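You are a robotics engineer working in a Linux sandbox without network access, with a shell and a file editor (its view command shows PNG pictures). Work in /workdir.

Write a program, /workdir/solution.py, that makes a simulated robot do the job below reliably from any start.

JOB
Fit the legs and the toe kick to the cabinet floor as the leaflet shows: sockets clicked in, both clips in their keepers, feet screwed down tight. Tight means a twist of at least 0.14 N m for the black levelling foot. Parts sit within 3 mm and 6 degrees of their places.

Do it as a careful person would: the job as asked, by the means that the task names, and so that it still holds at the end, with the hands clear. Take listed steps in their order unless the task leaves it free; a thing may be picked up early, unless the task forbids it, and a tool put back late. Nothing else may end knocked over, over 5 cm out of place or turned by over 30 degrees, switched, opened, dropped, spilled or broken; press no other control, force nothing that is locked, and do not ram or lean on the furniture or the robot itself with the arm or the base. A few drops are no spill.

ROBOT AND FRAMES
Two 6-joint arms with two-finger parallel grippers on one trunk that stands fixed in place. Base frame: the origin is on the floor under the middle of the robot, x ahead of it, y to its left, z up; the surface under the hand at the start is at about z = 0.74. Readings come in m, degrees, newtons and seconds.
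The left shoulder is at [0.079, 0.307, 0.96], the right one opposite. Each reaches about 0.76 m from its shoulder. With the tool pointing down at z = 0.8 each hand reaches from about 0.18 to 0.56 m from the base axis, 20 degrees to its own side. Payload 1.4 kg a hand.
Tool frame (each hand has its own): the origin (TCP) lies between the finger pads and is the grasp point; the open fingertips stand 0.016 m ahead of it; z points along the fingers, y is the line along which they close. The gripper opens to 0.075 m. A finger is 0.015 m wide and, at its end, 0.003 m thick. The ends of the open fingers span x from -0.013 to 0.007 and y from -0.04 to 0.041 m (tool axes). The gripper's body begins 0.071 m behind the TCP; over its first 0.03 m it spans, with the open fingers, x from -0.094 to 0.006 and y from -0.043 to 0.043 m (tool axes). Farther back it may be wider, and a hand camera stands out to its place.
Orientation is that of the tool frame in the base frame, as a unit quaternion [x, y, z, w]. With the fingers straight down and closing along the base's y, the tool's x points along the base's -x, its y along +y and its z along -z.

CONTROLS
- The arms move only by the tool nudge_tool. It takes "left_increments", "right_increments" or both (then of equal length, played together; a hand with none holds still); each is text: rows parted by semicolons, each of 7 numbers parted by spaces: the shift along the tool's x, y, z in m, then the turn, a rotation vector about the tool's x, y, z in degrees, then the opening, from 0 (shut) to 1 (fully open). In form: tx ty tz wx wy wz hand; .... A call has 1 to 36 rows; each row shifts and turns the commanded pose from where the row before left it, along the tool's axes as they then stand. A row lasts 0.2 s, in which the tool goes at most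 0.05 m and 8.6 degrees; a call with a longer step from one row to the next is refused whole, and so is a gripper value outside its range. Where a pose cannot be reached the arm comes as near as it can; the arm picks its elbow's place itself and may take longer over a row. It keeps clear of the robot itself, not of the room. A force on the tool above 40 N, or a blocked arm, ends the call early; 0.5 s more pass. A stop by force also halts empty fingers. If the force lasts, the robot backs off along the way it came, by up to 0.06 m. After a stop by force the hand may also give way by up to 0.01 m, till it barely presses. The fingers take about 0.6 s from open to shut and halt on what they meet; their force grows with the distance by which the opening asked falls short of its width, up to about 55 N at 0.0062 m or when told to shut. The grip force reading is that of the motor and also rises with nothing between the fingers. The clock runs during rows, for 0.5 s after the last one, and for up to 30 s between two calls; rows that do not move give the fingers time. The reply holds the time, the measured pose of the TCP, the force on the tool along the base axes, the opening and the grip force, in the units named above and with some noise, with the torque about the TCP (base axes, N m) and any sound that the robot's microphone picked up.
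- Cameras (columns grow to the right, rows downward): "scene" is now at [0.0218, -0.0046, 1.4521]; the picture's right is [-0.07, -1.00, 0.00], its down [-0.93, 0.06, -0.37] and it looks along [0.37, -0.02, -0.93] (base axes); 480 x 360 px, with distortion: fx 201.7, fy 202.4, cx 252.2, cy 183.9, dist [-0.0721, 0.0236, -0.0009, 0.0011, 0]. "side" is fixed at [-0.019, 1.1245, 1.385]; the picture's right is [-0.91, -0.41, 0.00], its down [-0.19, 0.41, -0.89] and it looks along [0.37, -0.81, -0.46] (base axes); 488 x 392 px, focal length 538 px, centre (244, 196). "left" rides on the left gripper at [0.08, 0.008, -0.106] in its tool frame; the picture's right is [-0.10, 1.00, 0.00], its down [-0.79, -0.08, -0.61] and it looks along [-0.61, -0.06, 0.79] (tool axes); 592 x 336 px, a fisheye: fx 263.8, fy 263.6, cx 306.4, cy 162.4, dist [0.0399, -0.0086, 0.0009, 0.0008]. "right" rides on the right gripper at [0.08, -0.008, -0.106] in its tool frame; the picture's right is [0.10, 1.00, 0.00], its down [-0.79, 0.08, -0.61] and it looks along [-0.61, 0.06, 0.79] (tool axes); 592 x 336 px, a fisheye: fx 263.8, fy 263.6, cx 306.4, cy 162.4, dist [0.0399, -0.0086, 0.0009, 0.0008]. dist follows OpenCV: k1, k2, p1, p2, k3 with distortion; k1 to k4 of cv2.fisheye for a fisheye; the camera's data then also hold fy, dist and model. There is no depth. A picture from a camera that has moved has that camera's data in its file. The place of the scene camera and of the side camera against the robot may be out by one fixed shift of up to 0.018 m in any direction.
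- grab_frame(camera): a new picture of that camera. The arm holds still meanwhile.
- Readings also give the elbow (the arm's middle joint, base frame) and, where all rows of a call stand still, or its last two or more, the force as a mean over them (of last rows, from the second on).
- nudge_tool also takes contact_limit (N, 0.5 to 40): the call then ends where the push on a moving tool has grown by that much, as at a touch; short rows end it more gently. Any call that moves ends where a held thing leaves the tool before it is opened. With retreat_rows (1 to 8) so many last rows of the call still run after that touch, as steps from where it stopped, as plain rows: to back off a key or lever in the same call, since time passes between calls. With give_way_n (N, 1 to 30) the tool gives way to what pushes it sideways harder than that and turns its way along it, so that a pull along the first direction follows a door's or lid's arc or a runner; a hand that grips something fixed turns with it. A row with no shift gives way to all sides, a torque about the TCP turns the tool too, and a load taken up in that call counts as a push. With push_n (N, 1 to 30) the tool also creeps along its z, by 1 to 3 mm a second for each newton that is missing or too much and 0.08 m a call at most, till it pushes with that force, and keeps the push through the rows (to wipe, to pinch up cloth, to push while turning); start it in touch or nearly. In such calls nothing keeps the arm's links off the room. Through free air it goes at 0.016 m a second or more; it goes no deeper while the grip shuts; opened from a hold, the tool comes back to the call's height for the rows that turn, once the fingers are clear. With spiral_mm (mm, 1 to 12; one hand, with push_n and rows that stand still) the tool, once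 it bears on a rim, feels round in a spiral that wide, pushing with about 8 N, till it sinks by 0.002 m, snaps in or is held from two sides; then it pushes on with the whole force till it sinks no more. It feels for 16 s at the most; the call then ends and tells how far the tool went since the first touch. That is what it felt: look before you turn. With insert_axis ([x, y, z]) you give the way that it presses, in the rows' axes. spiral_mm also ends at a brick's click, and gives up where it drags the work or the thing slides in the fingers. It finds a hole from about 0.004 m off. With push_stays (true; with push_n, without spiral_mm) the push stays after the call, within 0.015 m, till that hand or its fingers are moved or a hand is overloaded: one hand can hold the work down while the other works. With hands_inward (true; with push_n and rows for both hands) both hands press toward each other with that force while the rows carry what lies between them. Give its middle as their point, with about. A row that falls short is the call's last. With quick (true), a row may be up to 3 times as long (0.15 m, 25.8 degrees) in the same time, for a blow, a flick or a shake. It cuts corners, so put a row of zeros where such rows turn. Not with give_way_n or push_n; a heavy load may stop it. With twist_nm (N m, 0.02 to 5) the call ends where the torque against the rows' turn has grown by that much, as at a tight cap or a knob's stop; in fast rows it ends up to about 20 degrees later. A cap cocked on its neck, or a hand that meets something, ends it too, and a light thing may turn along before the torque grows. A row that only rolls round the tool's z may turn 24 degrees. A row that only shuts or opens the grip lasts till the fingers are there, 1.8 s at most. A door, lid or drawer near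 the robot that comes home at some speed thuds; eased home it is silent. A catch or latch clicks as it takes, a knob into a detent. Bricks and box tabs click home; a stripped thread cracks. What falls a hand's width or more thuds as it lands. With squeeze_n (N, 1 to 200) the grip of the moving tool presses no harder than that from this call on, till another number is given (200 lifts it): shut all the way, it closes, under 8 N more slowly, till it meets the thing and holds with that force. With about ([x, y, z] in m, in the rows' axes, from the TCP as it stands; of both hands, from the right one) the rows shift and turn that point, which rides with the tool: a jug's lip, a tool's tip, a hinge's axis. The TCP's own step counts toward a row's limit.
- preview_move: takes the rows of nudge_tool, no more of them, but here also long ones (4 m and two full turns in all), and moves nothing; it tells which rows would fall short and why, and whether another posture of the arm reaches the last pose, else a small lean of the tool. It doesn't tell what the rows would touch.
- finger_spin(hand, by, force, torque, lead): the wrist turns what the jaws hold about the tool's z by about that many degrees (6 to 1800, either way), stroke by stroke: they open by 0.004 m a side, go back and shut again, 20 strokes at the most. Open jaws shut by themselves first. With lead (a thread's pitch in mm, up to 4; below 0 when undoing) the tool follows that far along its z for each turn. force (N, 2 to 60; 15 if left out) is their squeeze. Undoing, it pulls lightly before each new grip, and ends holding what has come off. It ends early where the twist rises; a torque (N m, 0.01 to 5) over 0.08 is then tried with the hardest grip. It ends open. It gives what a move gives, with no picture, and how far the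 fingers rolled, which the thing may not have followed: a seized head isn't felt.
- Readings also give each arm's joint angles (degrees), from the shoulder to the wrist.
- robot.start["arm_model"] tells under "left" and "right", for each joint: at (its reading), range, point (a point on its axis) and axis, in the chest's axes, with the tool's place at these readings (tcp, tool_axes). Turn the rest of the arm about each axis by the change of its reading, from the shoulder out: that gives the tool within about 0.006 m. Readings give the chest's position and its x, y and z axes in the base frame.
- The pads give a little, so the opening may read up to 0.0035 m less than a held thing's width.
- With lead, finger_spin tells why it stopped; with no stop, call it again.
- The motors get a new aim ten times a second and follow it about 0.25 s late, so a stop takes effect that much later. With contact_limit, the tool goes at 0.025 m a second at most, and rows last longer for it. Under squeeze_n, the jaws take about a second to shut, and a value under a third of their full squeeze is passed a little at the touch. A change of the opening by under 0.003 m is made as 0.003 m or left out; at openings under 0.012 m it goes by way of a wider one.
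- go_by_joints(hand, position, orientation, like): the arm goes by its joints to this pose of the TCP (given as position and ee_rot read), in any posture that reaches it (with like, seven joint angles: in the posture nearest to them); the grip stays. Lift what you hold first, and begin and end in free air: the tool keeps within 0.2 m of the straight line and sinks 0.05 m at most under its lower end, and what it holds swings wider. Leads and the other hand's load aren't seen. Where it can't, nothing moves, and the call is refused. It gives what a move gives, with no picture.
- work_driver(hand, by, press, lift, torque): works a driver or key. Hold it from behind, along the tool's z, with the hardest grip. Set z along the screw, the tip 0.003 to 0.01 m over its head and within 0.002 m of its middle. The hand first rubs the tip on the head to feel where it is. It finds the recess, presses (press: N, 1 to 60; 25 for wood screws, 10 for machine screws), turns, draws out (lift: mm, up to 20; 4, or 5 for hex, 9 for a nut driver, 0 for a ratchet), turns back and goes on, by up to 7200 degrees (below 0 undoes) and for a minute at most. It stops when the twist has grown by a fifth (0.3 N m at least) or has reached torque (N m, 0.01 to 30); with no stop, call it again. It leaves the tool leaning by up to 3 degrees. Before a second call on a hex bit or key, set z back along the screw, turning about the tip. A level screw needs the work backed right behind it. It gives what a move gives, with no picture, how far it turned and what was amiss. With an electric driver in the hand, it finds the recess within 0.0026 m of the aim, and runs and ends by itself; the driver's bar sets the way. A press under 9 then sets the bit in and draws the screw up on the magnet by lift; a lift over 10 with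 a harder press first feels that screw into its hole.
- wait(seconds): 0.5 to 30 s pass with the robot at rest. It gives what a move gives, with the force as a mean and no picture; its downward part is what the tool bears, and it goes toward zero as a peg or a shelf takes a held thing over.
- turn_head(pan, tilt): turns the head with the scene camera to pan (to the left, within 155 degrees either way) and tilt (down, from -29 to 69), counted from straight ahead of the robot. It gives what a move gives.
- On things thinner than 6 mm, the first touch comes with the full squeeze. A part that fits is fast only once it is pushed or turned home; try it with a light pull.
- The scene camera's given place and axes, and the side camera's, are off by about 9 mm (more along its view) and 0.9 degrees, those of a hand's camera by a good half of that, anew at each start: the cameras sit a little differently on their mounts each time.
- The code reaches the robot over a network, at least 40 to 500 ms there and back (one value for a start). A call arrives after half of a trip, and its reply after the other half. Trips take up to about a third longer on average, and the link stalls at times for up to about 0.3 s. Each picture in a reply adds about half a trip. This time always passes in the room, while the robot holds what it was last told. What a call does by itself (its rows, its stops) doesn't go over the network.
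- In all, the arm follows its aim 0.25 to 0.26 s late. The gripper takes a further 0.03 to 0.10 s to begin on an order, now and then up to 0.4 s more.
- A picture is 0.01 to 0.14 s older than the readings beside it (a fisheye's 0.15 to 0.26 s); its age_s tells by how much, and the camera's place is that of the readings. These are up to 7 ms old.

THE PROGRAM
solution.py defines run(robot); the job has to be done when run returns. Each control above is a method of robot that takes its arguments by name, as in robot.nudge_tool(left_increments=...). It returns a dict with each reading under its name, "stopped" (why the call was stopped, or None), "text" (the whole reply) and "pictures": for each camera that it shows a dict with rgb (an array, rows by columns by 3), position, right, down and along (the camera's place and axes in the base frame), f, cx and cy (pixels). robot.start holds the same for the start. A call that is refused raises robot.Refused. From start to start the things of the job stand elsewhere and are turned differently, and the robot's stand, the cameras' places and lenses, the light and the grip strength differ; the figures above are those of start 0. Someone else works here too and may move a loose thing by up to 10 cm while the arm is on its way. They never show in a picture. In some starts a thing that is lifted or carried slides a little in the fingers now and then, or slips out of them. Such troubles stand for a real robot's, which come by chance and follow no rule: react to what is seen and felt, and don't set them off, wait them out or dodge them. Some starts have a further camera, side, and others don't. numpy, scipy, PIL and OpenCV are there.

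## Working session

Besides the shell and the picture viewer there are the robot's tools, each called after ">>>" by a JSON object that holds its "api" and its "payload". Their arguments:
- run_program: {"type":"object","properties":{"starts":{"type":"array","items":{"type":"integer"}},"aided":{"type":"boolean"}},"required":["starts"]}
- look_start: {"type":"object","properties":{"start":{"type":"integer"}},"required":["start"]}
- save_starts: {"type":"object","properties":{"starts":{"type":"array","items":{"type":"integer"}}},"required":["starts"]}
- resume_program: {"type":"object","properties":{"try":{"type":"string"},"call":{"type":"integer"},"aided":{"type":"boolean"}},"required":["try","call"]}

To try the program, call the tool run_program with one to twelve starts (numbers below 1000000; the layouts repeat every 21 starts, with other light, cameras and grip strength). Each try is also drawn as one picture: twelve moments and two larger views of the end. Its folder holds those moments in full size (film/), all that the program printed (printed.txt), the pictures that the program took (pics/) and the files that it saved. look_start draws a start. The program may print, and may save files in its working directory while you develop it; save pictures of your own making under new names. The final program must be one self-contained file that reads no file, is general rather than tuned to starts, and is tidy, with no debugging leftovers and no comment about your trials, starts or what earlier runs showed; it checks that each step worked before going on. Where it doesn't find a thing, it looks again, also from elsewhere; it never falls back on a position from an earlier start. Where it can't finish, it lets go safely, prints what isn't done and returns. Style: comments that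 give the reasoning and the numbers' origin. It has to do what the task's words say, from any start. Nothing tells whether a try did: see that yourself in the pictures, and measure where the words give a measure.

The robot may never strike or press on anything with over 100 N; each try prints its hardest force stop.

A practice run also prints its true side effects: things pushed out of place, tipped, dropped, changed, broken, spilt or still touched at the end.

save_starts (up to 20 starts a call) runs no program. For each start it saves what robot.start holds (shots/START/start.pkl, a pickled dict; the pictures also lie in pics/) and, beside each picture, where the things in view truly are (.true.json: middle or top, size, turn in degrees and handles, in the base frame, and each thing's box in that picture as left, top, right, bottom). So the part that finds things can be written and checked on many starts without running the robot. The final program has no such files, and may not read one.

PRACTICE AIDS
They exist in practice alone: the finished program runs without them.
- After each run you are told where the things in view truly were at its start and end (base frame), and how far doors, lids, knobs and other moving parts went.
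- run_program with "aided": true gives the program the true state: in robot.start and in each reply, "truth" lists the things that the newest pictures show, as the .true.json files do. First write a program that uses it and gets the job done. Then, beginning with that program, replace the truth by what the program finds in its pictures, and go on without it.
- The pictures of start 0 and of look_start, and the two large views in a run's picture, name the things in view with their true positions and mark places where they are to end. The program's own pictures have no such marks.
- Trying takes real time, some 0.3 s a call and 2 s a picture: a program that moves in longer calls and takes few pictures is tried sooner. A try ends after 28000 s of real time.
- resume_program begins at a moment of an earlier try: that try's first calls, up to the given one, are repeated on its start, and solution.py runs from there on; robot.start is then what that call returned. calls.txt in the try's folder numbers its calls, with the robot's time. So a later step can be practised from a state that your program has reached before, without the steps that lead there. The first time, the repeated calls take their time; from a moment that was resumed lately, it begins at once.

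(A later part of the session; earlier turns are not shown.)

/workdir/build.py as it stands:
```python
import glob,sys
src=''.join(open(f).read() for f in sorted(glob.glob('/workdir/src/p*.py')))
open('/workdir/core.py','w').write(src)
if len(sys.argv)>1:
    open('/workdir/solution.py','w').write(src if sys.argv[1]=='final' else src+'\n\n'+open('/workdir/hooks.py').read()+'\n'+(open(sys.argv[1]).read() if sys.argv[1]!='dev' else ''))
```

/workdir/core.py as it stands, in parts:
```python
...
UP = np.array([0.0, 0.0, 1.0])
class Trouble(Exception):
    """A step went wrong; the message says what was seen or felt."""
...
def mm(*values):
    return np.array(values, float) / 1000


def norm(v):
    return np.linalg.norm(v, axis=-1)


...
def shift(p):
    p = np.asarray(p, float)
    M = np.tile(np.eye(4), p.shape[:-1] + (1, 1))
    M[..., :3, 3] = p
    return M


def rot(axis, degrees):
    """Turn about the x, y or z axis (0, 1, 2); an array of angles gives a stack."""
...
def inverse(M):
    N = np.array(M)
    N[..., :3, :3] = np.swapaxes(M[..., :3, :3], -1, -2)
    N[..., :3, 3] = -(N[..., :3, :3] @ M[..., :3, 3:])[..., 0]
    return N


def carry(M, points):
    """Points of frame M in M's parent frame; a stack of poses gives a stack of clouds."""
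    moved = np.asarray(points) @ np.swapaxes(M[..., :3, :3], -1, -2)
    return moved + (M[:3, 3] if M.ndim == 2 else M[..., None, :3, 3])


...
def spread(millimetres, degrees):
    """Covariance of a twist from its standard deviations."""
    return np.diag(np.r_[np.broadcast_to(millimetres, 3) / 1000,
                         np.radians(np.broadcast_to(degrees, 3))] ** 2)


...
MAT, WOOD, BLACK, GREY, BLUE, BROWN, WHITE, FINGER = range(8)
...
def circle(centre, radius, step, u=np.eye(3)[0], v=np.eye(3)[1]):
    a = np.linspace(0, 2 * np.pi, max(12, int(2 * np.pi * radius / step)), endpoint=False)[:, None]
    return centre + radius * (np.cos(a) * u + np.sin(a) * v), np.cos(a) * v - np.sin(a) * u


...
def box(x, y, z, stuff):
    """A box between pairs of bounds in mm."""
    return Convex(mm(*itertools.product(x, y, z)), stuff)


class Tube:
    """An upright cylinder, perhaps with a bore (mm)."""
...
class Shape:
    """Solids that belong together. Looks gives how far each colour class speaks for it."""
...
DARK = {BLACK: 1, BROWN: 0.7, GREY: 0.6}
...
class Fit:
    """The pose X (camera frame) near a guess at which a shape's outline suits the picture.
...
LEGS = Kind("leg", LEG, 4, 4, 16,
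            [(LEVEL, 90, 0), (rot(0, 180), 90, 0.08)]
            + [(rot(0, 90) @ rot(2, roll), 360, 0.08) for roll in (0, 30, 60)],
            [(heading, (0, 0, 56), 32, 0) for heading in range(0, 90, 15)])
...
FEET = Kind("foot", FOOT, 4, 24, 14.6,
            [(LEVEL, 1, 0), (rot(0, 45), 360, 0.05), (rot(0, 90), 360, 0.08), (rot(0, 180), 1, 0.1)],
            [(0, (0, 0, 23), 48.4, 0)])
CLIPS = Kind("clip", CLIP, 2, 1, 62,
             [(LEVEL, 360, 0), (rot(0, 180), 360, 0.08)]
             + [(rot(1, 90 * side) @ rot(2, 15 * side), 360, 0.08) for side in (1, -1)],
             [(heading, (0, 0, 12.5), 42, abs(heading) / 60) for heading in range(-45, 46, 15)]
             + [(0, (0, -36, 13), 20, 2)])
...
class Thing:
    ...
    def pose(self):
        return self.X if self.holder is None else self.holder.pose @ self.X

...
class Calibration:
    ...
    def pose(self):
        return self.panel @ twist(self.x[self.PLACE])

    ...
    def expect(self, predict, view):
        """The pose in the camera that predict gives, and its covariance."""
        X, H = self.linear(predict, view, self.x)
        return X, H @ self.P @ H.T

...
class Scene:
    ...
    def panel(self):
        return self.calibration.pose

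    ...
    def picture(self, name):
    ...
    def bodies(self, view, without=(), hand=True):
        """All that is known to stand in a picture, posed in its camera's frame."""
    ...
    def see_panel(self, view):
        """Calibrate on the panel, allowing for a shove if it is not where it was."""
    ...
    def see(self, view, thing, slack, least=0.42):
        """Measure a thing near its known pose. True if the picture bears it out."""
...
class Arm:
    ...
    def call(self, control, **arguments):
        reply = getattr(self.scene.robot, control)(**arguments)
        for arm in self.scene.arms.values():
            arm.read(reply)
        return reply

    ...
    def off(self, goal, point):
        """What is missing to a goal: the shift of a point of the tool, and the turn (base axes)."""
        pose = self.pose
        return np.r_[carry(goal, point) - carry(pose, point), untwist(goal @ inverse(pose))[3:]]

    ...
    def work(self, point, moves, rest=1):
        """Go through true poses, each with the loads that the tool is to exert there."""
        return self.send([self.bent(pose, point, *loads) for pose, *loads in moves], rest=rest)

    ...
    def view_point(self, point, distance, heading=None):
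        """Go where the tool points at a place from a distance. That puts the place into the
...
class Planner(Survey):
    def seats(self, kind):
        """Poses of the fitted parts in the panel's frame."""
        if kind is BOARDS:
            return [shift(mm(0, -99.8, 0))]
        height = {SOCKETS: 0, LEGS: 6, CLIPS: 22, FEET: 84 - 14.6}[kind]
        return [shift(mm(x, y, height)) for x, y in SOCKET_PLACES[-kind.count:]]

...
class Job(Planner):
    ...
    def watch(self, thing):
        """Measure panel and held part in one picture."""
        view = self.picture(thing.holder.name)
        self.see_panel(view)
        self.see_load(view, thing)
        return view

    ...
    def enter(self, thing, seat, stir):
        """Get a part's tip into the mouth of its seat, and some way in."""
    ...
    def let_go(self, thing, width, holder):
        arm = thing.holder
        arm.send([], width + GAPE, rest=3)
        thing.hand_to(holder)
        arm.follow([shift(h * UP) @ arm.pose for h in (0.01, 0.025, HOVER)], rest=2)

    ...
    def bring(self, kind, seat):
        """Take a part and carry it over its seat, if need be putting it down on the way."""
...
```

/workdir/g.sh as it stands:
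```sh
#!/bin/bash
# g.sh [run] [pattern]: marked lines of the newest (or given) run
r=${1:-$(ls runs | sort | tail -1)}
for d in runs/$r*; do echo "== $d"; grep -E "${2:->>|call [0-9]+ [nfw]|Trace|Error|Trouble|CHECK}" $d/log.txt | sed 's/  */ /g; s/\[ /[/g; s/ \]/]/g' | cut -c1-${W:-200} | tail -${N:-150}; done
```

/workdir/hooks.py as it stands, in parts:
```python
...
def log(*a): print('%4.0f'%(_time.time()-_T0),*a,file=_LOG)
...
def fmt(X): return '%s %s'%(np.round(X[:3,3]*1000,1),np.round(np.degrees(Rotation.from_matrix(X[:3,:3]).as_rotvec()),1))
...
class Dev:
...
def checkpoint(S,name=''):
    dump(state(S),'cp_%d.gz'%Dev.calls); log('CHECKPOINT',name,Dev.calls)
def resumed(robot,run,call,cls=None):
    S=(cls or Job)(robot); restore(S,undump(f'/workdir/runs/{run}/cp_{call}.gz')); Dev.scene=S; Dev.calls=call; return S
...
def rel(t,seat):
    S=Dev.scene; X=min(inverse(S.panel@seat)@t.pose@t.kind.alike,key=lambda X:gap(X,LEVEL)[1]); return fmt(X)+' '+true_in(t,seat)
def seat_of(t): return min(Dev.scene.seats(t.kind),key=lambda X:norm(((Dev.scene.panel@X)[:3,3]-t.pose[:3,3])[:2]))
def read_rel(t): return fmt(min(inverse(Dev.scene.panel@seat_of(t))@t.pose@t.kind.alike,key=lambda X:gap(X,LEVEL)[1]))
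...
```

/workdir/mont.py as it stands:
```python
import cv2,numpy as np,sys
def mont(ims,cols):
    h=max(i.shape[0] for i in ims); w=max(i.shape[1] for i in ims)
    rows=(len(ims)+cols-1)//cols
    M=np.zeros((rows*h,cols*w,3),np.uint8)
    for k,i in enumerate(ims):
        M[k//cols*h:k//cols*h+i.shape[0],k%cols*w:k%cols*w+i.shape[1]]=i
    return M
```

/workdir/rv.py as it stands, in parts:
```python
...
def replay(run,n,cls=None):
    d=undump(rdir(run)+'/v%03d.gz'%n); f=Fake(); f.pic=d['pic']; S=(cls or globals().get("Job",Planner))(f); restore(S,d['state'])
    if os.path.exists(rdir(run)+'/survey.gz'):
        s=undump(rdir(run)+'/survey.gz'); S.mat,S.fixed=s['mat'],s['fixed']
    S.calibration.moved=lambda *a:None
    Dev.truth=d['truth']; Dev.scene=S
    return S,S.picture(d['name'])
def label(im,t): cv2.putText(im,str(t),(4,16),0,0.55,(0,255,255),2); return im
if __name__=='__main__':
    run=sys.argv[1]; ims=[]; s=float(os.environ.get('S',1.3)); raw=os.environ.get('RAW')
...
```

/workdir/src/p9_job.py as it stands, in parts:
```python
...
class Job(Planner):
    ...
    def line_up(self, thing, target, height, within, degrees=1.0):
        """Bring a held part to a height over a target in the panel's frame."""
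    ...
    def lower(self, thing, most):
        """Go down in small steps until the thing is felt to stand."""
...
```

>>> {"api": "resume_program", "payload": {"try": "019_start8", "call": 278, "aided": true}}

```text
start 8: the program ran to its end; ended at 667 s after 56 calls; force stops 0; side effects: none; picture: runs/026_start8/film.png
truly, at the start (base frame, m): cabinet floor panel middle [0.403, 0.046, 0.749], turned -87.0 degrees; grey cabinet leg middle [0.653, 0.304, 0.779], turned 82.0 degrees; grey cabinet leg middle [0.483, 0.287, 0.779], turned 0.0 degrees; grey cabinet leg middle [0.315, -0.308, 0.779], turned -42.0 degrees; grey cabinet leg middle [0.583, -0.434, 0.779], turned -74.0 degrees; blue toe kick clip middle [0.476, 0.552, 0.75], turned -121.0 degrees; blue toe kick clip middle [0.653, -0.281, 0.75], turned -158.0 degrees; brown toe kick board middle [0.207, 0.035, 0.782], turned 92.0 degrees; black leg socket middle [0.344, -0.399, 0.756], turned -43.0 degrees; black levelling foot middle [0.408, 0.413, 0.76], turned -31.0 degrees; black leg socket middle [0.38, -0.235, 0.759], turned -90.0 degrees; black levelling foot middle [0.565, 0.298, 0.755], turned 109.0 degrees; black leg socket middle [0.235, -0.357, 0.756], turned -167.0 degrees; black levelling foot middle [0.293, 0.301, 0.755], turned -144.0 degrees; black leg socket middle [0.493, -0.409, 0.756], turned 3.0 degrees; black levelling foot middle [0.581, 0.148, 0.755], turned 26.0 degrees
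truly, at the end (base frame, m): cabinet floor panel middle [0.403, 0.046, 0.749], turned -87.0 degrees; grey cabinet leg middle [0.352, 0.174, 0.803], turned 3.0 degrees; grey cabinet leg middle [0.477, 0.179, 0.803], turned 3.0 degrees; grey cabinet leg middle [0.489, -0.081, 0.803], turned 2.0 degrees; grey cabinet leg middle [0.364, -0.087, 0.803], turned 93.0 degrees; blue toe kick clip middle [0.476, 0.552, 0.75], turned -121.0 degrees; blue toe kick clip middle [0.653, -0.281, 0.75], turned -158.0 degrees; brown toe kick board middle [0.308, 0.043, 0.8], turned -87.0 degrees; black leg socket middle [0.476, 0.179, 0.764], turned -87.0 degrees; black levelling foot middle [0.408, 0.413, 0.76], turned -31.0 degrees; black leg socket middle [0.489, -0.08, 0.764], turned -87.0 degrees; black levelling foot middle [0.565, 0.298, 0.755], turned 109.0 degrees; black leg socket middle [0.352, 0.173, 0.764], turned 93.0 degrees; black levelling foot middle [0.293, 0.301, 0.755], turned -144.0 degrees; black leg socket middle [0.364, -0.086, 0.764], turned 93.0 degrees; black levelling foot middle [0.581, 0.148, 0.755], turned 26.0 degrees
```

```bash
cd /workdir && ./g.sh "" ">>|plan|call [0-9]+ [nfw]|Trace|Error|Trouble|CHECK|see |settle"
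```

```text
== runs/026_start8
 2 plan toe kick [207 38 780] right c7.6 g204 w0.2 lean1 room31 roll24 -> lean0 room10 roll-106 [240 -200 740] STAGE 1.5s
 8 see True q0.71 s0.69 n451 c0.96 [-2.4 -1.1 1.2] [0. 0. -0.2] toe kick [1 0 2] y-0 t0/0 d0.25
 10 plan toe kick [208 35 784] right c6.5 g164 w0.0 lean0 room32 roll24 -> lean0 room13 roll53 [240 -200 740] STAGE 1.5s
 12 settle False 3 [-0. -0.7 0.6] [0. 0.1 -0.2]
 13 settle False 1 [0.4 1.7 -0.9] [0.2 -0.1 -0.1]
 14 settle True 2 [0. -0.8 0.2] [-0.2 -0.1 -0.]
 19 see True q0.84 s0.83 n146 c0.89 [0.1 -0.6 -0.8] [-0. -0.1 -0.] toe kick [-1 1 1] y-0 t1/0 d0.20
 19 >> watch 2 q0.84 [233.2 -72.4 6.7] [1. 0.2 177.5] TRUE [237.4 -82.7 5.5] y178 t0
 20 settle True 1 [2.1 -1.3 -0.4] [-0.5 -0.3 -0.]
 25 >> lower 814.9:-1.1 812.6:-1.9 810.4:-2.1 809.3:4.4 808.9:16.0 [235.9 -76.1 -17.9] [-0.1 0.6 177.8]
 27 plan toe kick [232 -200 780] right c2.5 g184 w0.0 lean0 room9 roll-107 -> lean0 room25 roll35 [304 39 758] final 0.0s
 31 see True q0.82 s0.81 n539 c0.93 [-1. -0.6 1.1] [0.1 0.1 -0.4] toe kick [0 0 2] y-0 t0/0 d0.24
 31 plan toe kick [232 -202 784] right c1.5 g184 w0.0 lean0 room9 roll-106 -> lean0 room25 roll36 [304 39 758] final 0.0s
 33 settle True 2 [0.2 -0.5 0.4] [0.3 0.1 0.1]
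 33 settle False 1 [-0.3 0.7 0.5] [-0.3 -0.2 -0.1]
 33 settle True 1 [0.8 -1.1 -0.6] [-0.2 -0.1 -0.6]
 44 see True q0.86 s0.86 n233 c0.94 [0. 0. -0.] [-0.1 -0. -0.2] toe kick [1 -5 -1] y-1 t0/1 d0.20
 44 >> watch 4 q0.86 [0.5 -0.6 25.1] [-0.2 0. -0.9] TRUE [-1.1 1.8 25.5] y-0 t1
 45 settle True 1 [0.5 -0.6 -0.5] [-0.2 -0.2 -0.1]
 46 see True q0.87 s0.87 n239 c0.94 [-0. -0.1 -0.2] [0.1 0. 0.] toe kick [0 -4 0] y-1 t0/1 d0.20
 46 >> watch 5 q0.87 [-0.9 -0.2 8.6] [-0.1 0.2 0.1] TRUE [-2.1 2.8 8.5] y0 t1
 48 settle True 4 [-0.1 -0.1 0.6] [-0.1 -0.1 0.1]
 57 >> lower 832.7:-3.1 832.0:-3.4 830.1:-3.4 827.9:-1.4 826.2:-1.5 825.8:2.8 825.2:3.6 825.0:11.1 [2.4 -0. -1.1] [-0.2 -0.2 -0.2]
 65 see True q0.68 s0.59 n423 c0.54 [-4.8 -0.5 0.7] [-0.7 0.1 0.2] toe kick [2 -4 1] y-1 t1/0 d0.30
 69 see True q0.59 s0.57 n477 c0.82 [-0.2 0.3 1.] [-0.2 -0.1 -0.1] toe kick [2 -3 1] y-1 t0/0 d0.35
 69 >> board_error [0.6 0.6] [-0.5 -0.5 1.] [-0.2 -0.1 0.] TRUE [-1.1 0.8 -0.5] y0 t0
 69 CHECKPOINT 334
```

```bash
cd /workdir && cat > e3.py <<'EOF'
@guarded
def run(robot):
    S=resumed(robot,'026_start8',334)
    for seat in S.seats(CLIPS):
        m=S.bring(CLIPS,seat); A,t=m.arm,m.thing; log('>> width',A.width); checkpoint(S)
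        v=S.watch(t); leg=min((u for u in S.things if u.kind is LEGS),key=lambda u:norm(u.middle-(S.panel@seat)[:3,3]))
        S.see(v,leg,spread(1,1),0.3); log('>> leg',rel(leg,seat_of(leg)))
        goal=S.enter(t,seat,2.5); S.watch(t)
        for hs in ((0.045,0.035,0.025,0.016),(0.012,0.008),(0.004,0.0),(-0.002,)):
            A.work(t.tip,[(shift(h*UP)@goal,-1*UP) for h in hs],rest=2); S.watch(t)
        S.let_go(t,m.width,S.calibration)
        p=carry(S.panel@seat,mm(0,-35,10))
        for h in (90,-90):
            A.view_point(p,0.09,h); v=S.picture(A.name); S.see_panel(v); S.see(v,t,spread(2,2),0.3); log('>> view',Dev.pics,'q%.2f'%Dev.last.quality,rel(t,seat))
        checkpoint(S)
EOF
python3 build.py e3.py
```

```text
(no output)
```

>>> {"api": "resume_program", "payload": {"try": "026_start8", "call": 334, "aided": true}}

```text
start 8: the program ran to its end; ended at 710 s after 24 calls; force stops 0; side effects: plinth clip0 is still touched; picture: runs/027_start8/film.png
truly, at the start (base frame, m): cabinet floor panel middle [0.403, 0.046, 0.749], turned -87.0 degrees; grey cabinet leg middle [0.653, 0.304, 0.779], turned 82.0 degrees; grey cabinet leg middle [0.483, 0.287, 0.779], turned 0.0 degrees; grey cabinet leg middle [0.315, -0.308, 0.779], turned -42.0 degrees; grey cabinet leg middle [0.583, -0.434, 0.779], turned -74.0 degrees; blue toe kick clip middle [0.476, 0.552, 0.75], turned -121.0 degrees; blue toe kick clip middle [0.653, -0.281, 0.75], turned -158.0 degrees; brown toe kick board middle [0.207, 0.035, 0.782], turned 92.0 degrees; black leg socket middle [0.344, -0.399, 0.756], turned -43.0 degrees; black levelling foot middle [0.408, 0.413, 0.76], turned -31.0 degrees; black leg socket middle [0.38, -0.235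, 0.759], turned -90.0 degrees; black levelling foot middle [0.565, 0.298, 0.755], turned 109.0 degrees; black leg socket middle [0.235, -0.357, 0.756], turned -167.0 degrees; black levelling foot middle [0.293, 0.301, 0.755], turned -144.0 degrees; black leg socket middle [0.493, -0.409, 0.756], turned 3.0 degrees; black levelling foot middle [0.581, 0.148, 0.755], turned 26.0 degrees
truly, at the end (base frame, m): cabinet floor panel middle [0.403, 0.046, 0.749], turned -87.0 degrees; grey cabinet leg middle [0.351, 0.174, 0.803], turned 3.0 degrees; grey cabinet leg middle [0.477, 0.179, 0.803], turned 3.0 degrees; grey cabinet leg middle [0.489, -0.081, 0.803], turned 2.0 degrees; grey cabinet leg middle [0.364, -0.087, 0.803], turned 93.0 degrees; blue toe kick clip middle [0.34, 0.174, 0.79], turned -87.0 degrees; blue toe kick clip middle [0.653, -0.281, 0.75], turned -158.0 degrees; brown toe kick board middle [0.308, 0.043, 0.8], turned -87.0 degrees; black leg socket middle [0.476, 0.179, 0.764], turned -87.0 degrees; black levelling foot middle [0.408, 0.413, 0.76], turned -31.0 degrees; black leg socket middle [0.489, -0.08, 0.764], turned -87.0 degrees; black levelling foot middle [0.565, 0.298, 0.755], turned 109.0 degrees; black leg socket middle [0.352, 0.173, 0.764], turned 93.0 degrees; black levelling foot middle [0.293, 0.301, 0.755], turned -144.0 degrees; black leg socket middle [0.364, -0.086, 0.764], turned 93.0 degrees; black levelling foot middle [0.581, 0.148, 0.755], turned 26.0 degrees
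v
  File "solution.py", line 1704, in watch
    self.see_load(view, thing)
    ~~~~~~~~~~~~~^^^^^^^^^^^^^
  File "solution.py", line 1693, in see_load
    raise Trouble(f"the {thing.kind.name} is not in the fingers as it should be")
<run_path>.Trouble: the clip is not in the fingers as it should be
```

```bash
cd /workdir && ./g.sh "" ">>|plan|call [0-9]+ [nfw]|Trace|Error|Trouble|CHECK"
```

```text
== runs/027_start8
 57 plan clip [480 544 752] left c3.4 g284 w0.0 lean7 room16 roll-54 -> lean7 room24 roll25 [353 171 780] final 0.1s
 63 plan clip [479 550 752] left c2.6 g284 w0.0 lean6 room13 roll-57 -> lean7 room24 roll25 [353 171 780] final 0.0s
 70 >> width 0.0409
 70 CHECKPOINT 344
 71 >> watch 2 q0.77 [-1.4 0.3 88.] [0.4 0. -0.2] TRUE [-1.6 -1.3 88.] y-0 t1
 71 >> leg [0.3 0.9 -0.8] [-0.3 -0.2 -1.2] TRUE [-0.1 -0.4 0.] y0 t0
 73 >> watch 3 q0.76 [-1.5 0.3 88.] [0.3 0.1 -0.3] TRUE [-1.6 -1.3 88.] y-0 t1
 75 >> watch 4 q0.61 [-1.2 -1.2 69.5] [0.8 0.6 -0.1] TRUE [-1.7 -2.3 69.] y0 t0
 84 >> work 351 [0.2 2.5 53.] [0.3 -0.2 0.6] F [-0.9 -0.3 1.3] T [0.05, 0.03, -0.02] w40.9
 85 >> watch 5 q0.64 [0.3 1.2 53.3] [-2.7 -0.5 0.6] TRUE [0.5 0.6 51.] y2 t0
 88 >> work 353 [0.6 -1. 16.1] [-2.9 -0.5 0.5] F [0.3 -0.4 1.6] T [0.06, 0.02, 0.0] w40.9
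 89 >> watch 6 q0.65 [0.2 -0.4 15.1] [-2.7 -0.4 0.7] TRUE [0.4 -0.4 15.] y2 t1
 91 >> work 355 [0.1 -1.5 7.3] [-3.2 -0.3 0.5] F [-0.5 0.4 0.6] T [0.03, 0.0, -0.02] w40.9
 92 >> watch 7 q0.86 [-0.1 -0.7 7.2] [-2.8 -0.6 0.7] TRUE [-0.6 -1.4 7.] y0 t1
 93 >> work 357 [-0.6 -1.3 0.] [-2.7 -0.6 0.7] F [0.1 -0.6 7.7] T [0.12, -0.12, -0.01] w40.9
 94 Traceback (most recent call last):
 v=old(S,t); log('>> watch',Dev.pics,'q%.2f'%Dev.last.quality,rel(t,seat_of(t))); return v
 raise Trouble(f"the {thing.kind.name} is not in the fingers as it should be")
<run_path>.Trouble: the clip is not in the fingers as it should be
```

```bash
cd /workdir && tail -22 runs/027_start8/log.txt | grep -E "see|learn" | cut -c1-200; cat > /tmp/p.sed <<'EOF'
s/cv2.circle(im,tuple(int(a) for a in np.round((p+.5)\*s-.5)),0,(0,0,255),-1)/cv2.circle(im,tuple(int(a) for a in np.round((p+.5)*s-.5)),int(s>=4),(0,0,255),-1)/
EOF
sed -i -f /tmp/p.sed hooks.py; S=2.2 CROP=190,90,200,190 C=3 python3 rv.py 027 2 4 5 6 7 8
```

```text
  94   learn panel_in q0.60 s0.60 n203 [-0.1 -0.3 -0.2] [-0.1  0.   0.1] off [-0.2  0.4  0.2 -3.4  0.6 -2. ] panel err [ 0.3 -3.3 -0.1] -0.7
  94   see False q0.81 s0.81 n13 c0.66 [0. 0. 0.] [0. 0. 0.] clip [ 2 -3  0] y-0 t3/1 d0.15
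  94   see False q0.82 s0.82 n13 c0.82 [0. 0. 0.] [0. 0. 0.] clip [ 2 -3  0] y-0 t3/1 d0.15
    self.see_load(view, thing)
  File "solution.py", line 1693, in see_load
```

View /workdir/tmp/a.png

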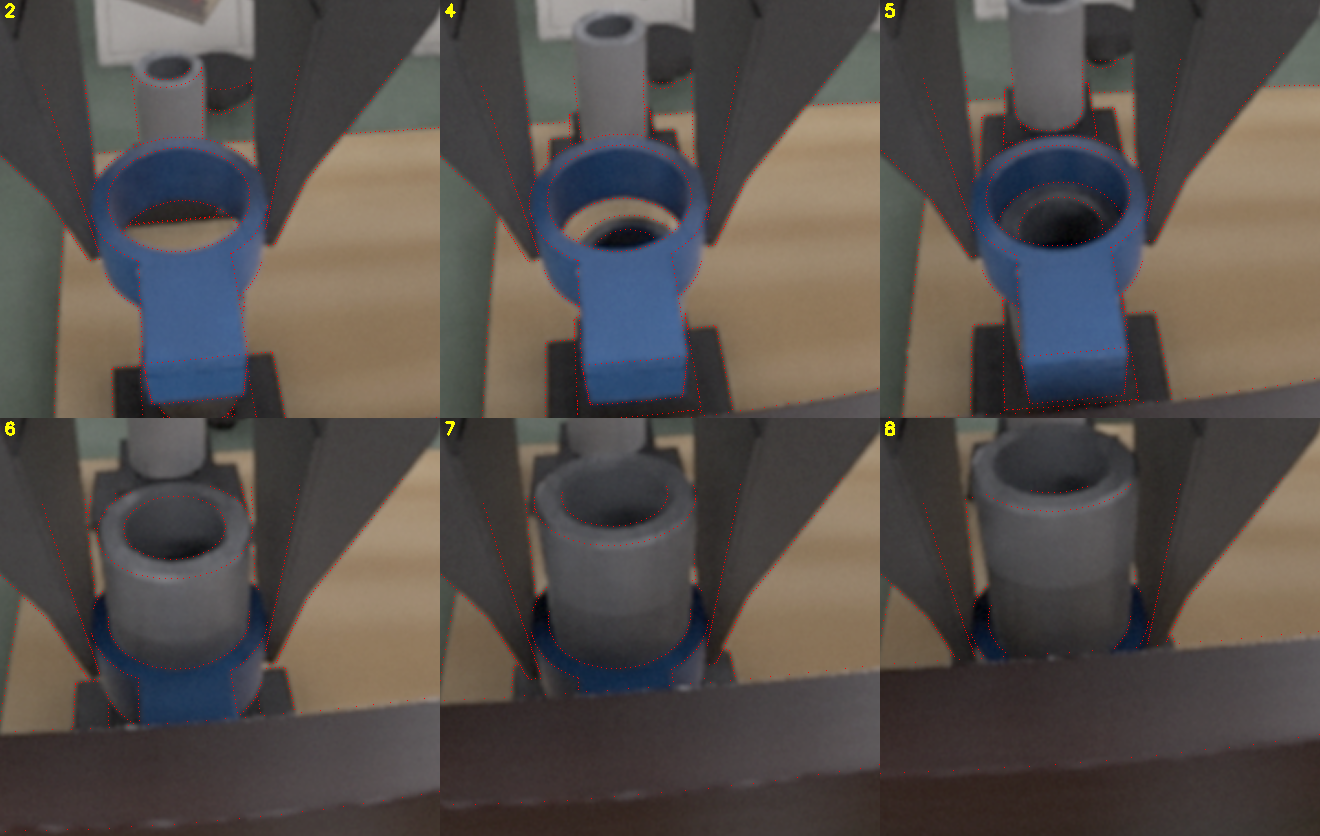

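```bash
cd /workdir && cat >> src/p9_job.py <<'EOF'

    def seat_clip(self, clip, seat):
        """Slide the ring down its leg; if the tongue lands on the keeper's rim, turn a little."""
        arm, goal = clip.holder, self.enter(clip, seat, 2.5)
        arm.work(clip.tip, [(shift(h * UP) @ goal, -UP) for h in (0.045, 0.035, 0.025, 0.017)], rest=0)
        for turn in (0, 2, -2, 4, -4):
            turned = goal @ clip.X @ rot(2, turn) @ inverse(clip.X)
            arm.work(clip.tip, [(shift(h * UP) @ turned, -f * UP)
                                for h, f in ((0.015, 0), (0.011, 1), (0.008, 1), (0.005, 1), (0.002, 2), (0, 3))], rest=2)
            if -arm.off(goal, clip.tip)[2] < 0.004:
                return
            arm.work(clip.tip, [(shift(h * UP) @ turned, 0 * UP) for h in (0.01, 0.016)])
        raise Trouble("the clip's tongue does not go into its keeper")
EOF
cat > e3.py <<'EOF'
def spin(A,t,**k):
    r=A.call('finger_spin',hand=A.name,**k); A.aim=A.read_pose; log('>> spin',read_rel(t),'F',A.force,'T',r[A.name+'_ft_torque'],'w',A.width,A.joints)
@guarded
def run(robot):
    S=resumed(robot,'027_start8',344); A=S.arms['left']; t=A.load
    for i,seat in enumerate(S.seats(CLIPS)):
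        if i: m=S.bring(CLIPS,seat); A,t=m.arm,m.thing
        S.seat_clip(t,seat); S.let_go(t,0.042,S.calibration)
        p=carry(S.panel@seat,mm(0,-35,10))
        for h in (90,-90):
            A.view_point(p,0.09,h); v=S.picture(A.name); S.see_panel(v); S.see(v,t,spread(2,2),0.3); log('>> view',Dev.pics,'q%.2f'%Dev.last.quality,rel(t,seat))
    checkpoint(S)
    seat=S.seats(FEET)[2]
    m=S.bring(FEET,seat); A,t=m.arm,m.thing; log('>> width',A.width); checkpoint(S)
    goal=S.line_up(t,seat,0.022,0.002); goal=S.line_up(t,seat,0.018,0.0006); S.lower(t,0.02); S.watch(t); checkpoint(S)
    for k in range(5):
        spin(A,t,by=360,force=15,torque=0.1,lead=2); v=S.picture(A.name); S.see_panel(v); S.see(v,t,spread(2,2),0.3); log('>> view',Dev.pics,'q%.2f'%Dev.last.quality,rel(t,seat))
EOF
python3 build.py e3.py
```

```text
(no output)
```

>>> {"api": "resume_program", "payload": {"try": "027_start8", "call": 344, "aided": true}}

```text
start 8: the program ran to its end; ended at 1121 s after 110 calls; force stops 0; side effects: none; picture: runs/028_start8/film.png
truly, at the start (base frame, m): cabinet floor panel middle [0.403, 0.046, 0.749], turned -87.0 degrees; grey cabinet leg middle [0.653, 0.304, 0.779], turned 82.0 degrees; grey cabinet leg middle [0.483, 0.287, 0.779], turned 0.0 degrees; grey cabinet leg middle [0.315, -0.308, 0.779], turned -42.0 degrees; grey cabinet leg middle [0.583, -0.434, 0.779], turned -74.0 degrees; blue toe kick clip middle [0.476, 0.552, 0.75], turned -121.0 degrees; blue toe kick clip middle [0.653, -0.281, 0.75], turned -158.0 degrees; brown toe kick board middle [0.207, 0.035, 0.782], turned 92.0 degrees; black leg socket middle [0.344, -0.399, 0.756], turned -43.0 degrees; black levelling foot middle [0.408, 0.413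, 0.76], turned -31.0 degrees; black leg socket middle [0.38, -0.235, 0.759], turned -90.0 degrees; black levelling foot middle [0.565, 0.298, 0.755], turned 109.0 degrees; black leg socket middle [0.235, -0.357, 0.756], turned -167.0 degrees; black levelling foot middle [0.293, 0.301, 0.755], turned -144.0 degrees; black leg socket middle [0.493, -0.409, 0.756], turned 3.0 degrees; black levelling foot middle [0.581, 0.148, 0.755], turned 26.0 degrees
truly, at the end (base frame, m): cabinet floor panel middle [0.403, 0.046, 0.749], turned -87.0 degrees; grey cabinet leg middle [0.351, 0.173, 0.803], turned 3.0 degrees; grey cabinet leg middle [0.477, 0.179, 0.803], turned 3.0 degrees; grey cabinet leg middle [0.489, -0.081, 0.803], turned 2.0 degrees; grey cabinet leg middle [0.364, -0.086, 0.803], turned 93.0 degrees; blue toe kick clip middle [0.341, 0.173, 0.79], turned -88.0 degrees; blue toe kick clip middle [0.353, -0.086, 0.79], turned -88.0 degrees; brown toe kick board middle [0.309, 0.043, 0.8], turned -87.0 degrees; black leg socket middle [0.476, 0.179, 0.764], turned -87.0 degrees; black levelling foot middle [0.408, 0.413, 0.76], turned -31.0 degrees; black leg socket middle [0.489, -0.08, 0.764], turned -87.0 degrees; black levelling foot middle [0.565, 0.298, 0.755], turned 109.0 degrees; black leg socket middle [0.352, 0.173, 0.764], turned 93.0 degrees; black levelling foot middle [0.351, 0.173, 0.843], turned 151.0 degrees; black leg socket middle [0.364, -0.086, 0.764], turned 93.0 degrees; black levelling foot middle [0.581, 0.148, 0.755], turned 26.0 degrees
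```

```bash
cd /workdir && W=420 ./g.sh "" ">>|plan|call [0-9]+ [nfw]|Trace|Error|Trouble|CHECK"
```

```text
== runs/028_start8
 11 >> watch 1 q0.76 [-1.5 0.4 87.9] [0.5 -0. -0.3] TRUE [-1.6 -1.3 88.] y-0 t1
 13 >> watch 2 q0.61 [-1.5 -0.9 70.3] [1. 0.1 -0.1] TRUE [-1.7 -2.3 69.] y0 t0
 24 >> work 352 [-1.4 -1.5 55.6] [-0.1 0.1 0.2] F [-0.7 0.1 0.9] T [0.03, 0.04, 0.01] w40.9
 26 >> work 353 [0. -2.2 18.3] [-0.1 -0.1 -0.] F [-0.7 0.7 1.3] T [0.0, 0.01, 0.01] w40.9
 28 >> work 354 [-0.4 -0.8 1.7] [-0.2 -0.1 0.2] F [-0.3 -0.6 0.3] T [0.06, 0.01, -0.01] w40.9
 32 >> view 3 q0.70 [1.1 -1. 1.4] [-2.3 -1.8 0.1] TRUE [-0.6 -1.4 0.] y0 t0
 35 >> view 4 q0.82 [-0.1 -0.8 0.3] [-2.6 -2.8 1.8] TRUE [-0.6 -1.4 0.] y0 t0
 36 plan clip [649 -284 750] right c11.4 g470 w0.5 lean30 room10 roll-36 -> lean30 room20 roll89 [380 -320 740] STAGE 0.6s
 43 plan clip [695 -327 751] right c13.1 g516 w0.8 lean37 room7 roll-22 -> lean38 room26 roll49 [380 0 758] STAGE 0.6s
 45 plan clip [696 -326 751] right c12.3 g516 w0.8 lean38 room7 roll-22 -> lean38 room26 roll49 [380 0 758] STAGE 0.6s
 56 >> watch 7 q0.69 [-81.1 19.4 4.5] [-0.9 -1.1 41.9] TRUE [-70.3 24.4 5.] y56 t1
 63 >> lower 779.6:1.5 777.7:1.5 776.4:0.7 774.6:2.5 773.2:3.2 772.6:8.0 [-89. 19.9 -23.] [0.2 0.4 42.9]
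 65 plan clip [375 -6 767] right c3.0 g283 w0.0 lean1 room22 roll3 -> lean0 room32 roll-28 [364 -89 780] final 0.0s
 68 plan clip [374 -9 768] right c2.4 g187 w0.2 lean1 room21 roll1 -> lean0 room31 roll-42 [364 -89 780] final 0.0s
 76 >> watch 9 q0.80 [1.1 1.1 91.4] [0.3 0.3 0.6] TRUE [2.7 0.2 91.] y2 t1
 79 >> watch 10 q0.78 [0.3 0.7 69.1] [1.8 -0.2 0.2] TRUE [1.7 0.2 69.] y0 t1
 92 >> work 404 [-1.3 3. 59.5] [0.7 0.5 0.4] F [0.9 -0.5 17.5] T [0.01, -0.36, -0.03] w39.7
 94 >> work 405 [-0.1 -0.8 65.6] [-0.2 0.1 0.5] F [0. -1.3 -1.5] T [0.03, -0.03, 0.0] w39.7
 95 >> watch 11 q0.58 [-0.5 -0.6 65.8] [-3.1 1.1 0.1] TRUE [1.6 -0.8 65.] y0 t1
 103 >> work 409 [2. 2.7 54.3] [1.1 -0.8 -0.5] F [-1. -1.5 0.3] T [-0.05, 0.02, -0.01] w39.7
 105 >> work 410 [1.2 1.9 20.3] [0.9 -0.4 -0.5] F [-0.6 -0.2 1.] T [-0.03, 0.02, -0.01] w39.7
 107 >> work 411 [0.5 2.9 2.4] [1.1 0.1 -0.6] F [-0.2 1.2 1.8] T [0.03, 0.02, -0.02] w39.7
 112 >> view 12 q0.85 [0.2 1.6 2.6] [0.9 -0.3 -0.7] TRUE [-0.3 0.3 0.] y-0 t0
 116 >> view 13 q0.77 [-1.3 0.4 3.1] [0.6 1.2 -0.4] TRUE [-0.3 0.3 0.] y-0 t0
 116 CHECKPOINT 417
 116 plan foot [298 299 755] left c2.3 g23 w0.0 lean6 room20 roll24 -> lean8 room25 roll35 [353 171 827] final 0.1s
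 121 plan foot [297 299 752] left c1.3 g24 w0.0 lean4 room19 roll26 -> lean0 room30 roll-16 [353 171 827] final 0.1s
 128 >> width 0.0464
 128 CHECKPOINT 428
 129 >> watch 15 q0.68 [1.5 -0.6 39.2] [0.2 0.4 0.9] TRUE [0.8 -3.4 43.1] y6 t5
 131 >> watch 16 q0.78 [-1.1 1.1 20.7] [1.1 0.8 -0.5] TRUE [-2.1 -1.3 24.1] y6 t5
 141 >> lower 874.2:0.3 873.4:0.8 870.7:1.2 868.4:1.9 866.2:0.3 865.2:1.9 863.9:5.9 [-2.1 -1. 6.1] [-0.3 0.6 -0.2]
 142 >> watch 17 q0.71 [-2.2 -0.8 6.3] [-0.4 0.8 -0.2] TRUE [-3.2 -3.2 10.1] y6 t3
 142 CHECKPOINT 444
 169 call 445 finger_spin {'hand': 'left', 'by': 360, 'force': 15, 'torque': 0.1, 'lead': 2} fingers rolled: 105.0 | strokes: 4 | stopped: the twist at the wrist rose to the torque asked for
 169 >> spin [-2.7 0.5 4.2] [-3.6 1. -6.] F [2. 0.1 -0.3] T [0.0, -0.02, -0.01] w 0.0748 [-16.2 25.6 101.1 58.2 -2. 44.6]
 170 >> view 18 q0.72 [0.3 1.1 6.1] [-2.3 -0. -6.1] TRUE [0.9 -0.4 9.1] y6 t0
 208 call 447 finger_spin {'hand': 'left', 'by': 360, 'force': 15, 'torque': 0.1, 'lead': 2} fingers rolled: 279.0 | strokes: 5
 208 >> spin [2.3 -0.8 3.6] [-2.1 -0.9 -7.1] F [1.2 -0.4 -0.9] T [0.03, 0.03, 0.03] w 0.0751 [-27.2 25.1 102.1 57.8 -2.5 -50.5]
 209 >> view 19 q0.76 [2. 0.1 3.2] [-1.4 0.8 -7.] TRUE [0.9 -1.4 7.1] y-2 t0
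 246 call 449 finger_spin {'hand': 'left', 'by': 360, 'force': 15, 'torque': 0.1, 'lead': 2} fingers rolled: 360.0 | strokes: 5
 246 >> spin [1.9 -1.8 -0.8] [-1.6 0.4 -5.2] F [3. -1.5 -1.2] T [0.03, 0.04, 0.02] w 0.0751 [-27. 25.2 102.9 56.8 -2.9 -48.9]
 247 >> view 20 q0.77 [2.4 0.2 0.7] [-1.6 0.3 -5.2] TRUE [0.9 -0.4 5.1] y6 t0
 272 call 451 finger_spin {'hand': 'left', 'by': 360, 'force': 15, 'torque': 0.1, 'lead': 2} fingers rolled: 360.0 | strokes: 3
 272 >> spin [7. 6.5 -3.4] [-1.8 0.9 0.2] F [-0.4 0.1 -0.6] T [0.04, -0.03, 0.0] w 0.0708 [-26.8 28. 99.8 57.4 -2.6 -43.7]
 273 >> view 21 q0.75 [2. 0.8 -1.8] [-0.2 0.6 0.] TRUE [0.9 -1.4 2.1] y0 t0
 309 call 453 finger_spin {'hand': 'left', 'by': 360, 'force': 15, 'torque': 0.1, 'lead': 2} fingers rolled: 323.0 | strokes: 4 | stopped: the twist at the wrist rose to the torque asked for
 309 >> spin [-3.6 -1.8 -4.8] [0.1 0.5 -3.9] F [-1.8 1.7 0.] T [-0.02, 0.01, -0.02] w 0.0699 [-26.8 26.7 102.6 55.7 -2.4 -47.7]
 310 >> view 22 q0.77 [1.6 0.3 -3.7] [-1.5 1.1 -4.] TRUE [0.9 -1.4 0.1] y-2 t0
```

```bash
cd /workdir && S=2.2 CROP=190,110,200,190 C=3 python3 rv.py 028 7 14 15 17 18 22
```

```text
(no output)
```

View /workdir/tmp/a.png

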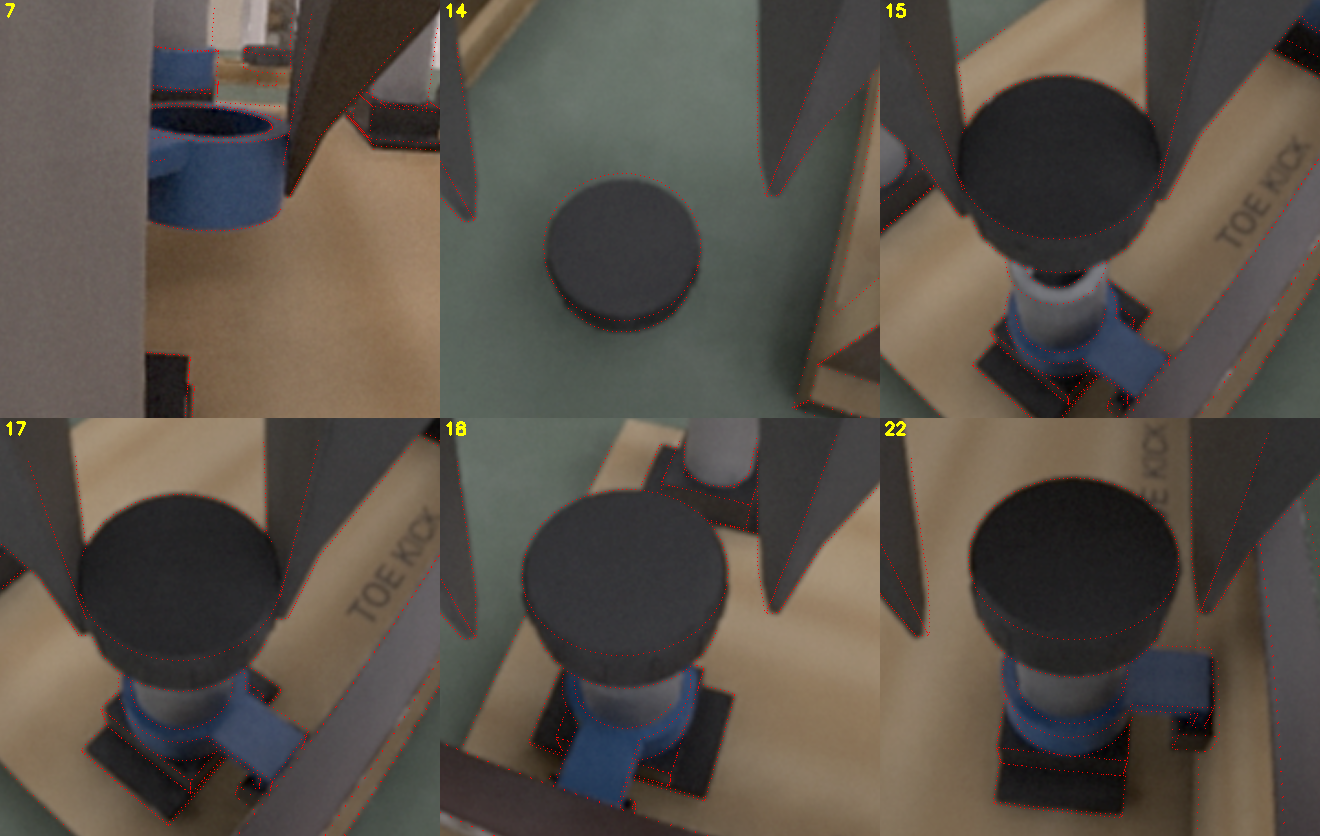

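```bash
cd /workdir && cat > sf.py <<'EOF'
from rv import *
log=lambda *a:None
import builtins
def items(spec):
    out=[]
    for run,n,kind,F in spec:
        S,v=replay(run,n); 
        X,cov=S.calibration.expect(S.calibration.panel_in,v); S.see_panel(v)
        P=S.panel@F if F[2,3]>0 or F[0,3]!=0 else None
        t=min((t for t in S.things if t.kind is kind),key=lambda t:norm(t.pose[:3,3]-P[:3,3]))
        out.append((v,S.bodies(v,[t]),inverse(v.pose)@P))
    return out
def score(shape,its,cov,show=False):
    tot=[]
    for v,B,X in its:
        f=Fit(v,shape,X,cov,B,3); tot.append(f.score)
        if show: print('   q%.2f'%f.quality,fmt(inverse(X)@f.X))
    return np.mean(tot)
def descend(fn,par,its,cov,steps=(0.6,0.3,0.15)):
    best=score(fn(**par),its,cov)
    for st in steps:
        for _ in range(2):
            for k in par:
                for d in (st,-st):
                    while True:
                        p=par|{k:round(par[k]+d,2)}; s=score(fn(**p),its,cov)
                        if s>best: best,par=s,p
                        else: break
        print(best,par,flush=True)
    return par
if __name__=='__main__':
    its=items([('028',n,FEET,shift(mm(-130,-45,69.4+z))) for n,z in ((18,9.1),(19,7.1),(20,5.1),(21,2.1),(22,0.1))])
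    foot=lambda r,lo,hi:Shape([Tube((0,0),9.3,(0,lo),BLACK),Tube((0,0),r,(lo,hi),BLACK)],DARK)
    cov=spread((0.8,0.8,0.3),(0.3,0.3,0))
    p=descend(foot,dict(r=23.5,lo=14.6,hi=31),its,cov); score(foot(**p),its,spread((2,2,2),(3,3,0)),True)
    its=items([('028',n,CLIPS,shift(mm(x,-45,22))) for n,x in ((3,-130),(4,-130),(12,130),(13,130))])
    clip=lambda r,b,h,w,L,a,t:Shape([Tube((0,0),r,(0,h),BLUE,b),box((-w,w),(-L,-18),(a,h),BLUE),box((-w,w),(-L,-L+t),(0,a),BLUE)],{BLUE:1})
    cov=spread((0.8,0.8,0.3),(0.3,0.3,2))
    p=descend(clip,dict(r=21,b=16.8,h=20,w=10,L=43,a=15,t=4),its,cov,(0.5,0.25)); score(clip(**p),its,spread((2,2,2),(3,3,3)),True)
EOF
time python3 sf.py | grep -v learn
```

```text
0.7262137137043553 {'r': 22.9, 'lo': 17.0, 'hi': 32.2}
0.7624732763259205 {'r': 23.2, 'lo': 18.5, 'hi': 31.9}
0.7687738893373596 {'r': 23.2, 'lo': 17.9, 'hi': 31.6}
   q0.75 [ 1.7 -0.9  0.6] [ 0.7 -0.3  0. ]
   q0.81 [-1.2  0.4 -0.1] [-0.  -0.9  0. ]
   q0.82 [-0.8  0.2 -0.8] [-0.6 -1.5  0. ]
   q0.79 [-0.8  0.3 -0.4] [-0.7 -1.5  0. ]
   q0.81 [-1.2  0.4 -0.6] [-0.4 -1.3 -0. ]
0.8414306092961943 {'r': 21.5, 'b': 16.3, 'h': 20, 'w': 10.5, 'L': 42.5, 'a': 16.0, 't': 6.5}
0.8496566126569033 {'r': 21.75, 'b': 16.3, 'h': 20, 'w': 10.5, 'L': 42.5, 'a': 16.0, 't': 6.75}
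   q0.83 [ 0.1 -0.6  0.1] [-0.5 -1.6  0.6]
   q0.90 [-0.1 -0.3  0.2] [ 0.7 -0.5  0.6]
   q0.88 [-0.7  0.7  0.7] [ 1.  -0.7  0.4]
   q0.86 [-0.   1.4 -1.1] [-0.6  0.9 -1.2]
real	0m31.315s
user	0m30.780s
sys	0m0.220s
```

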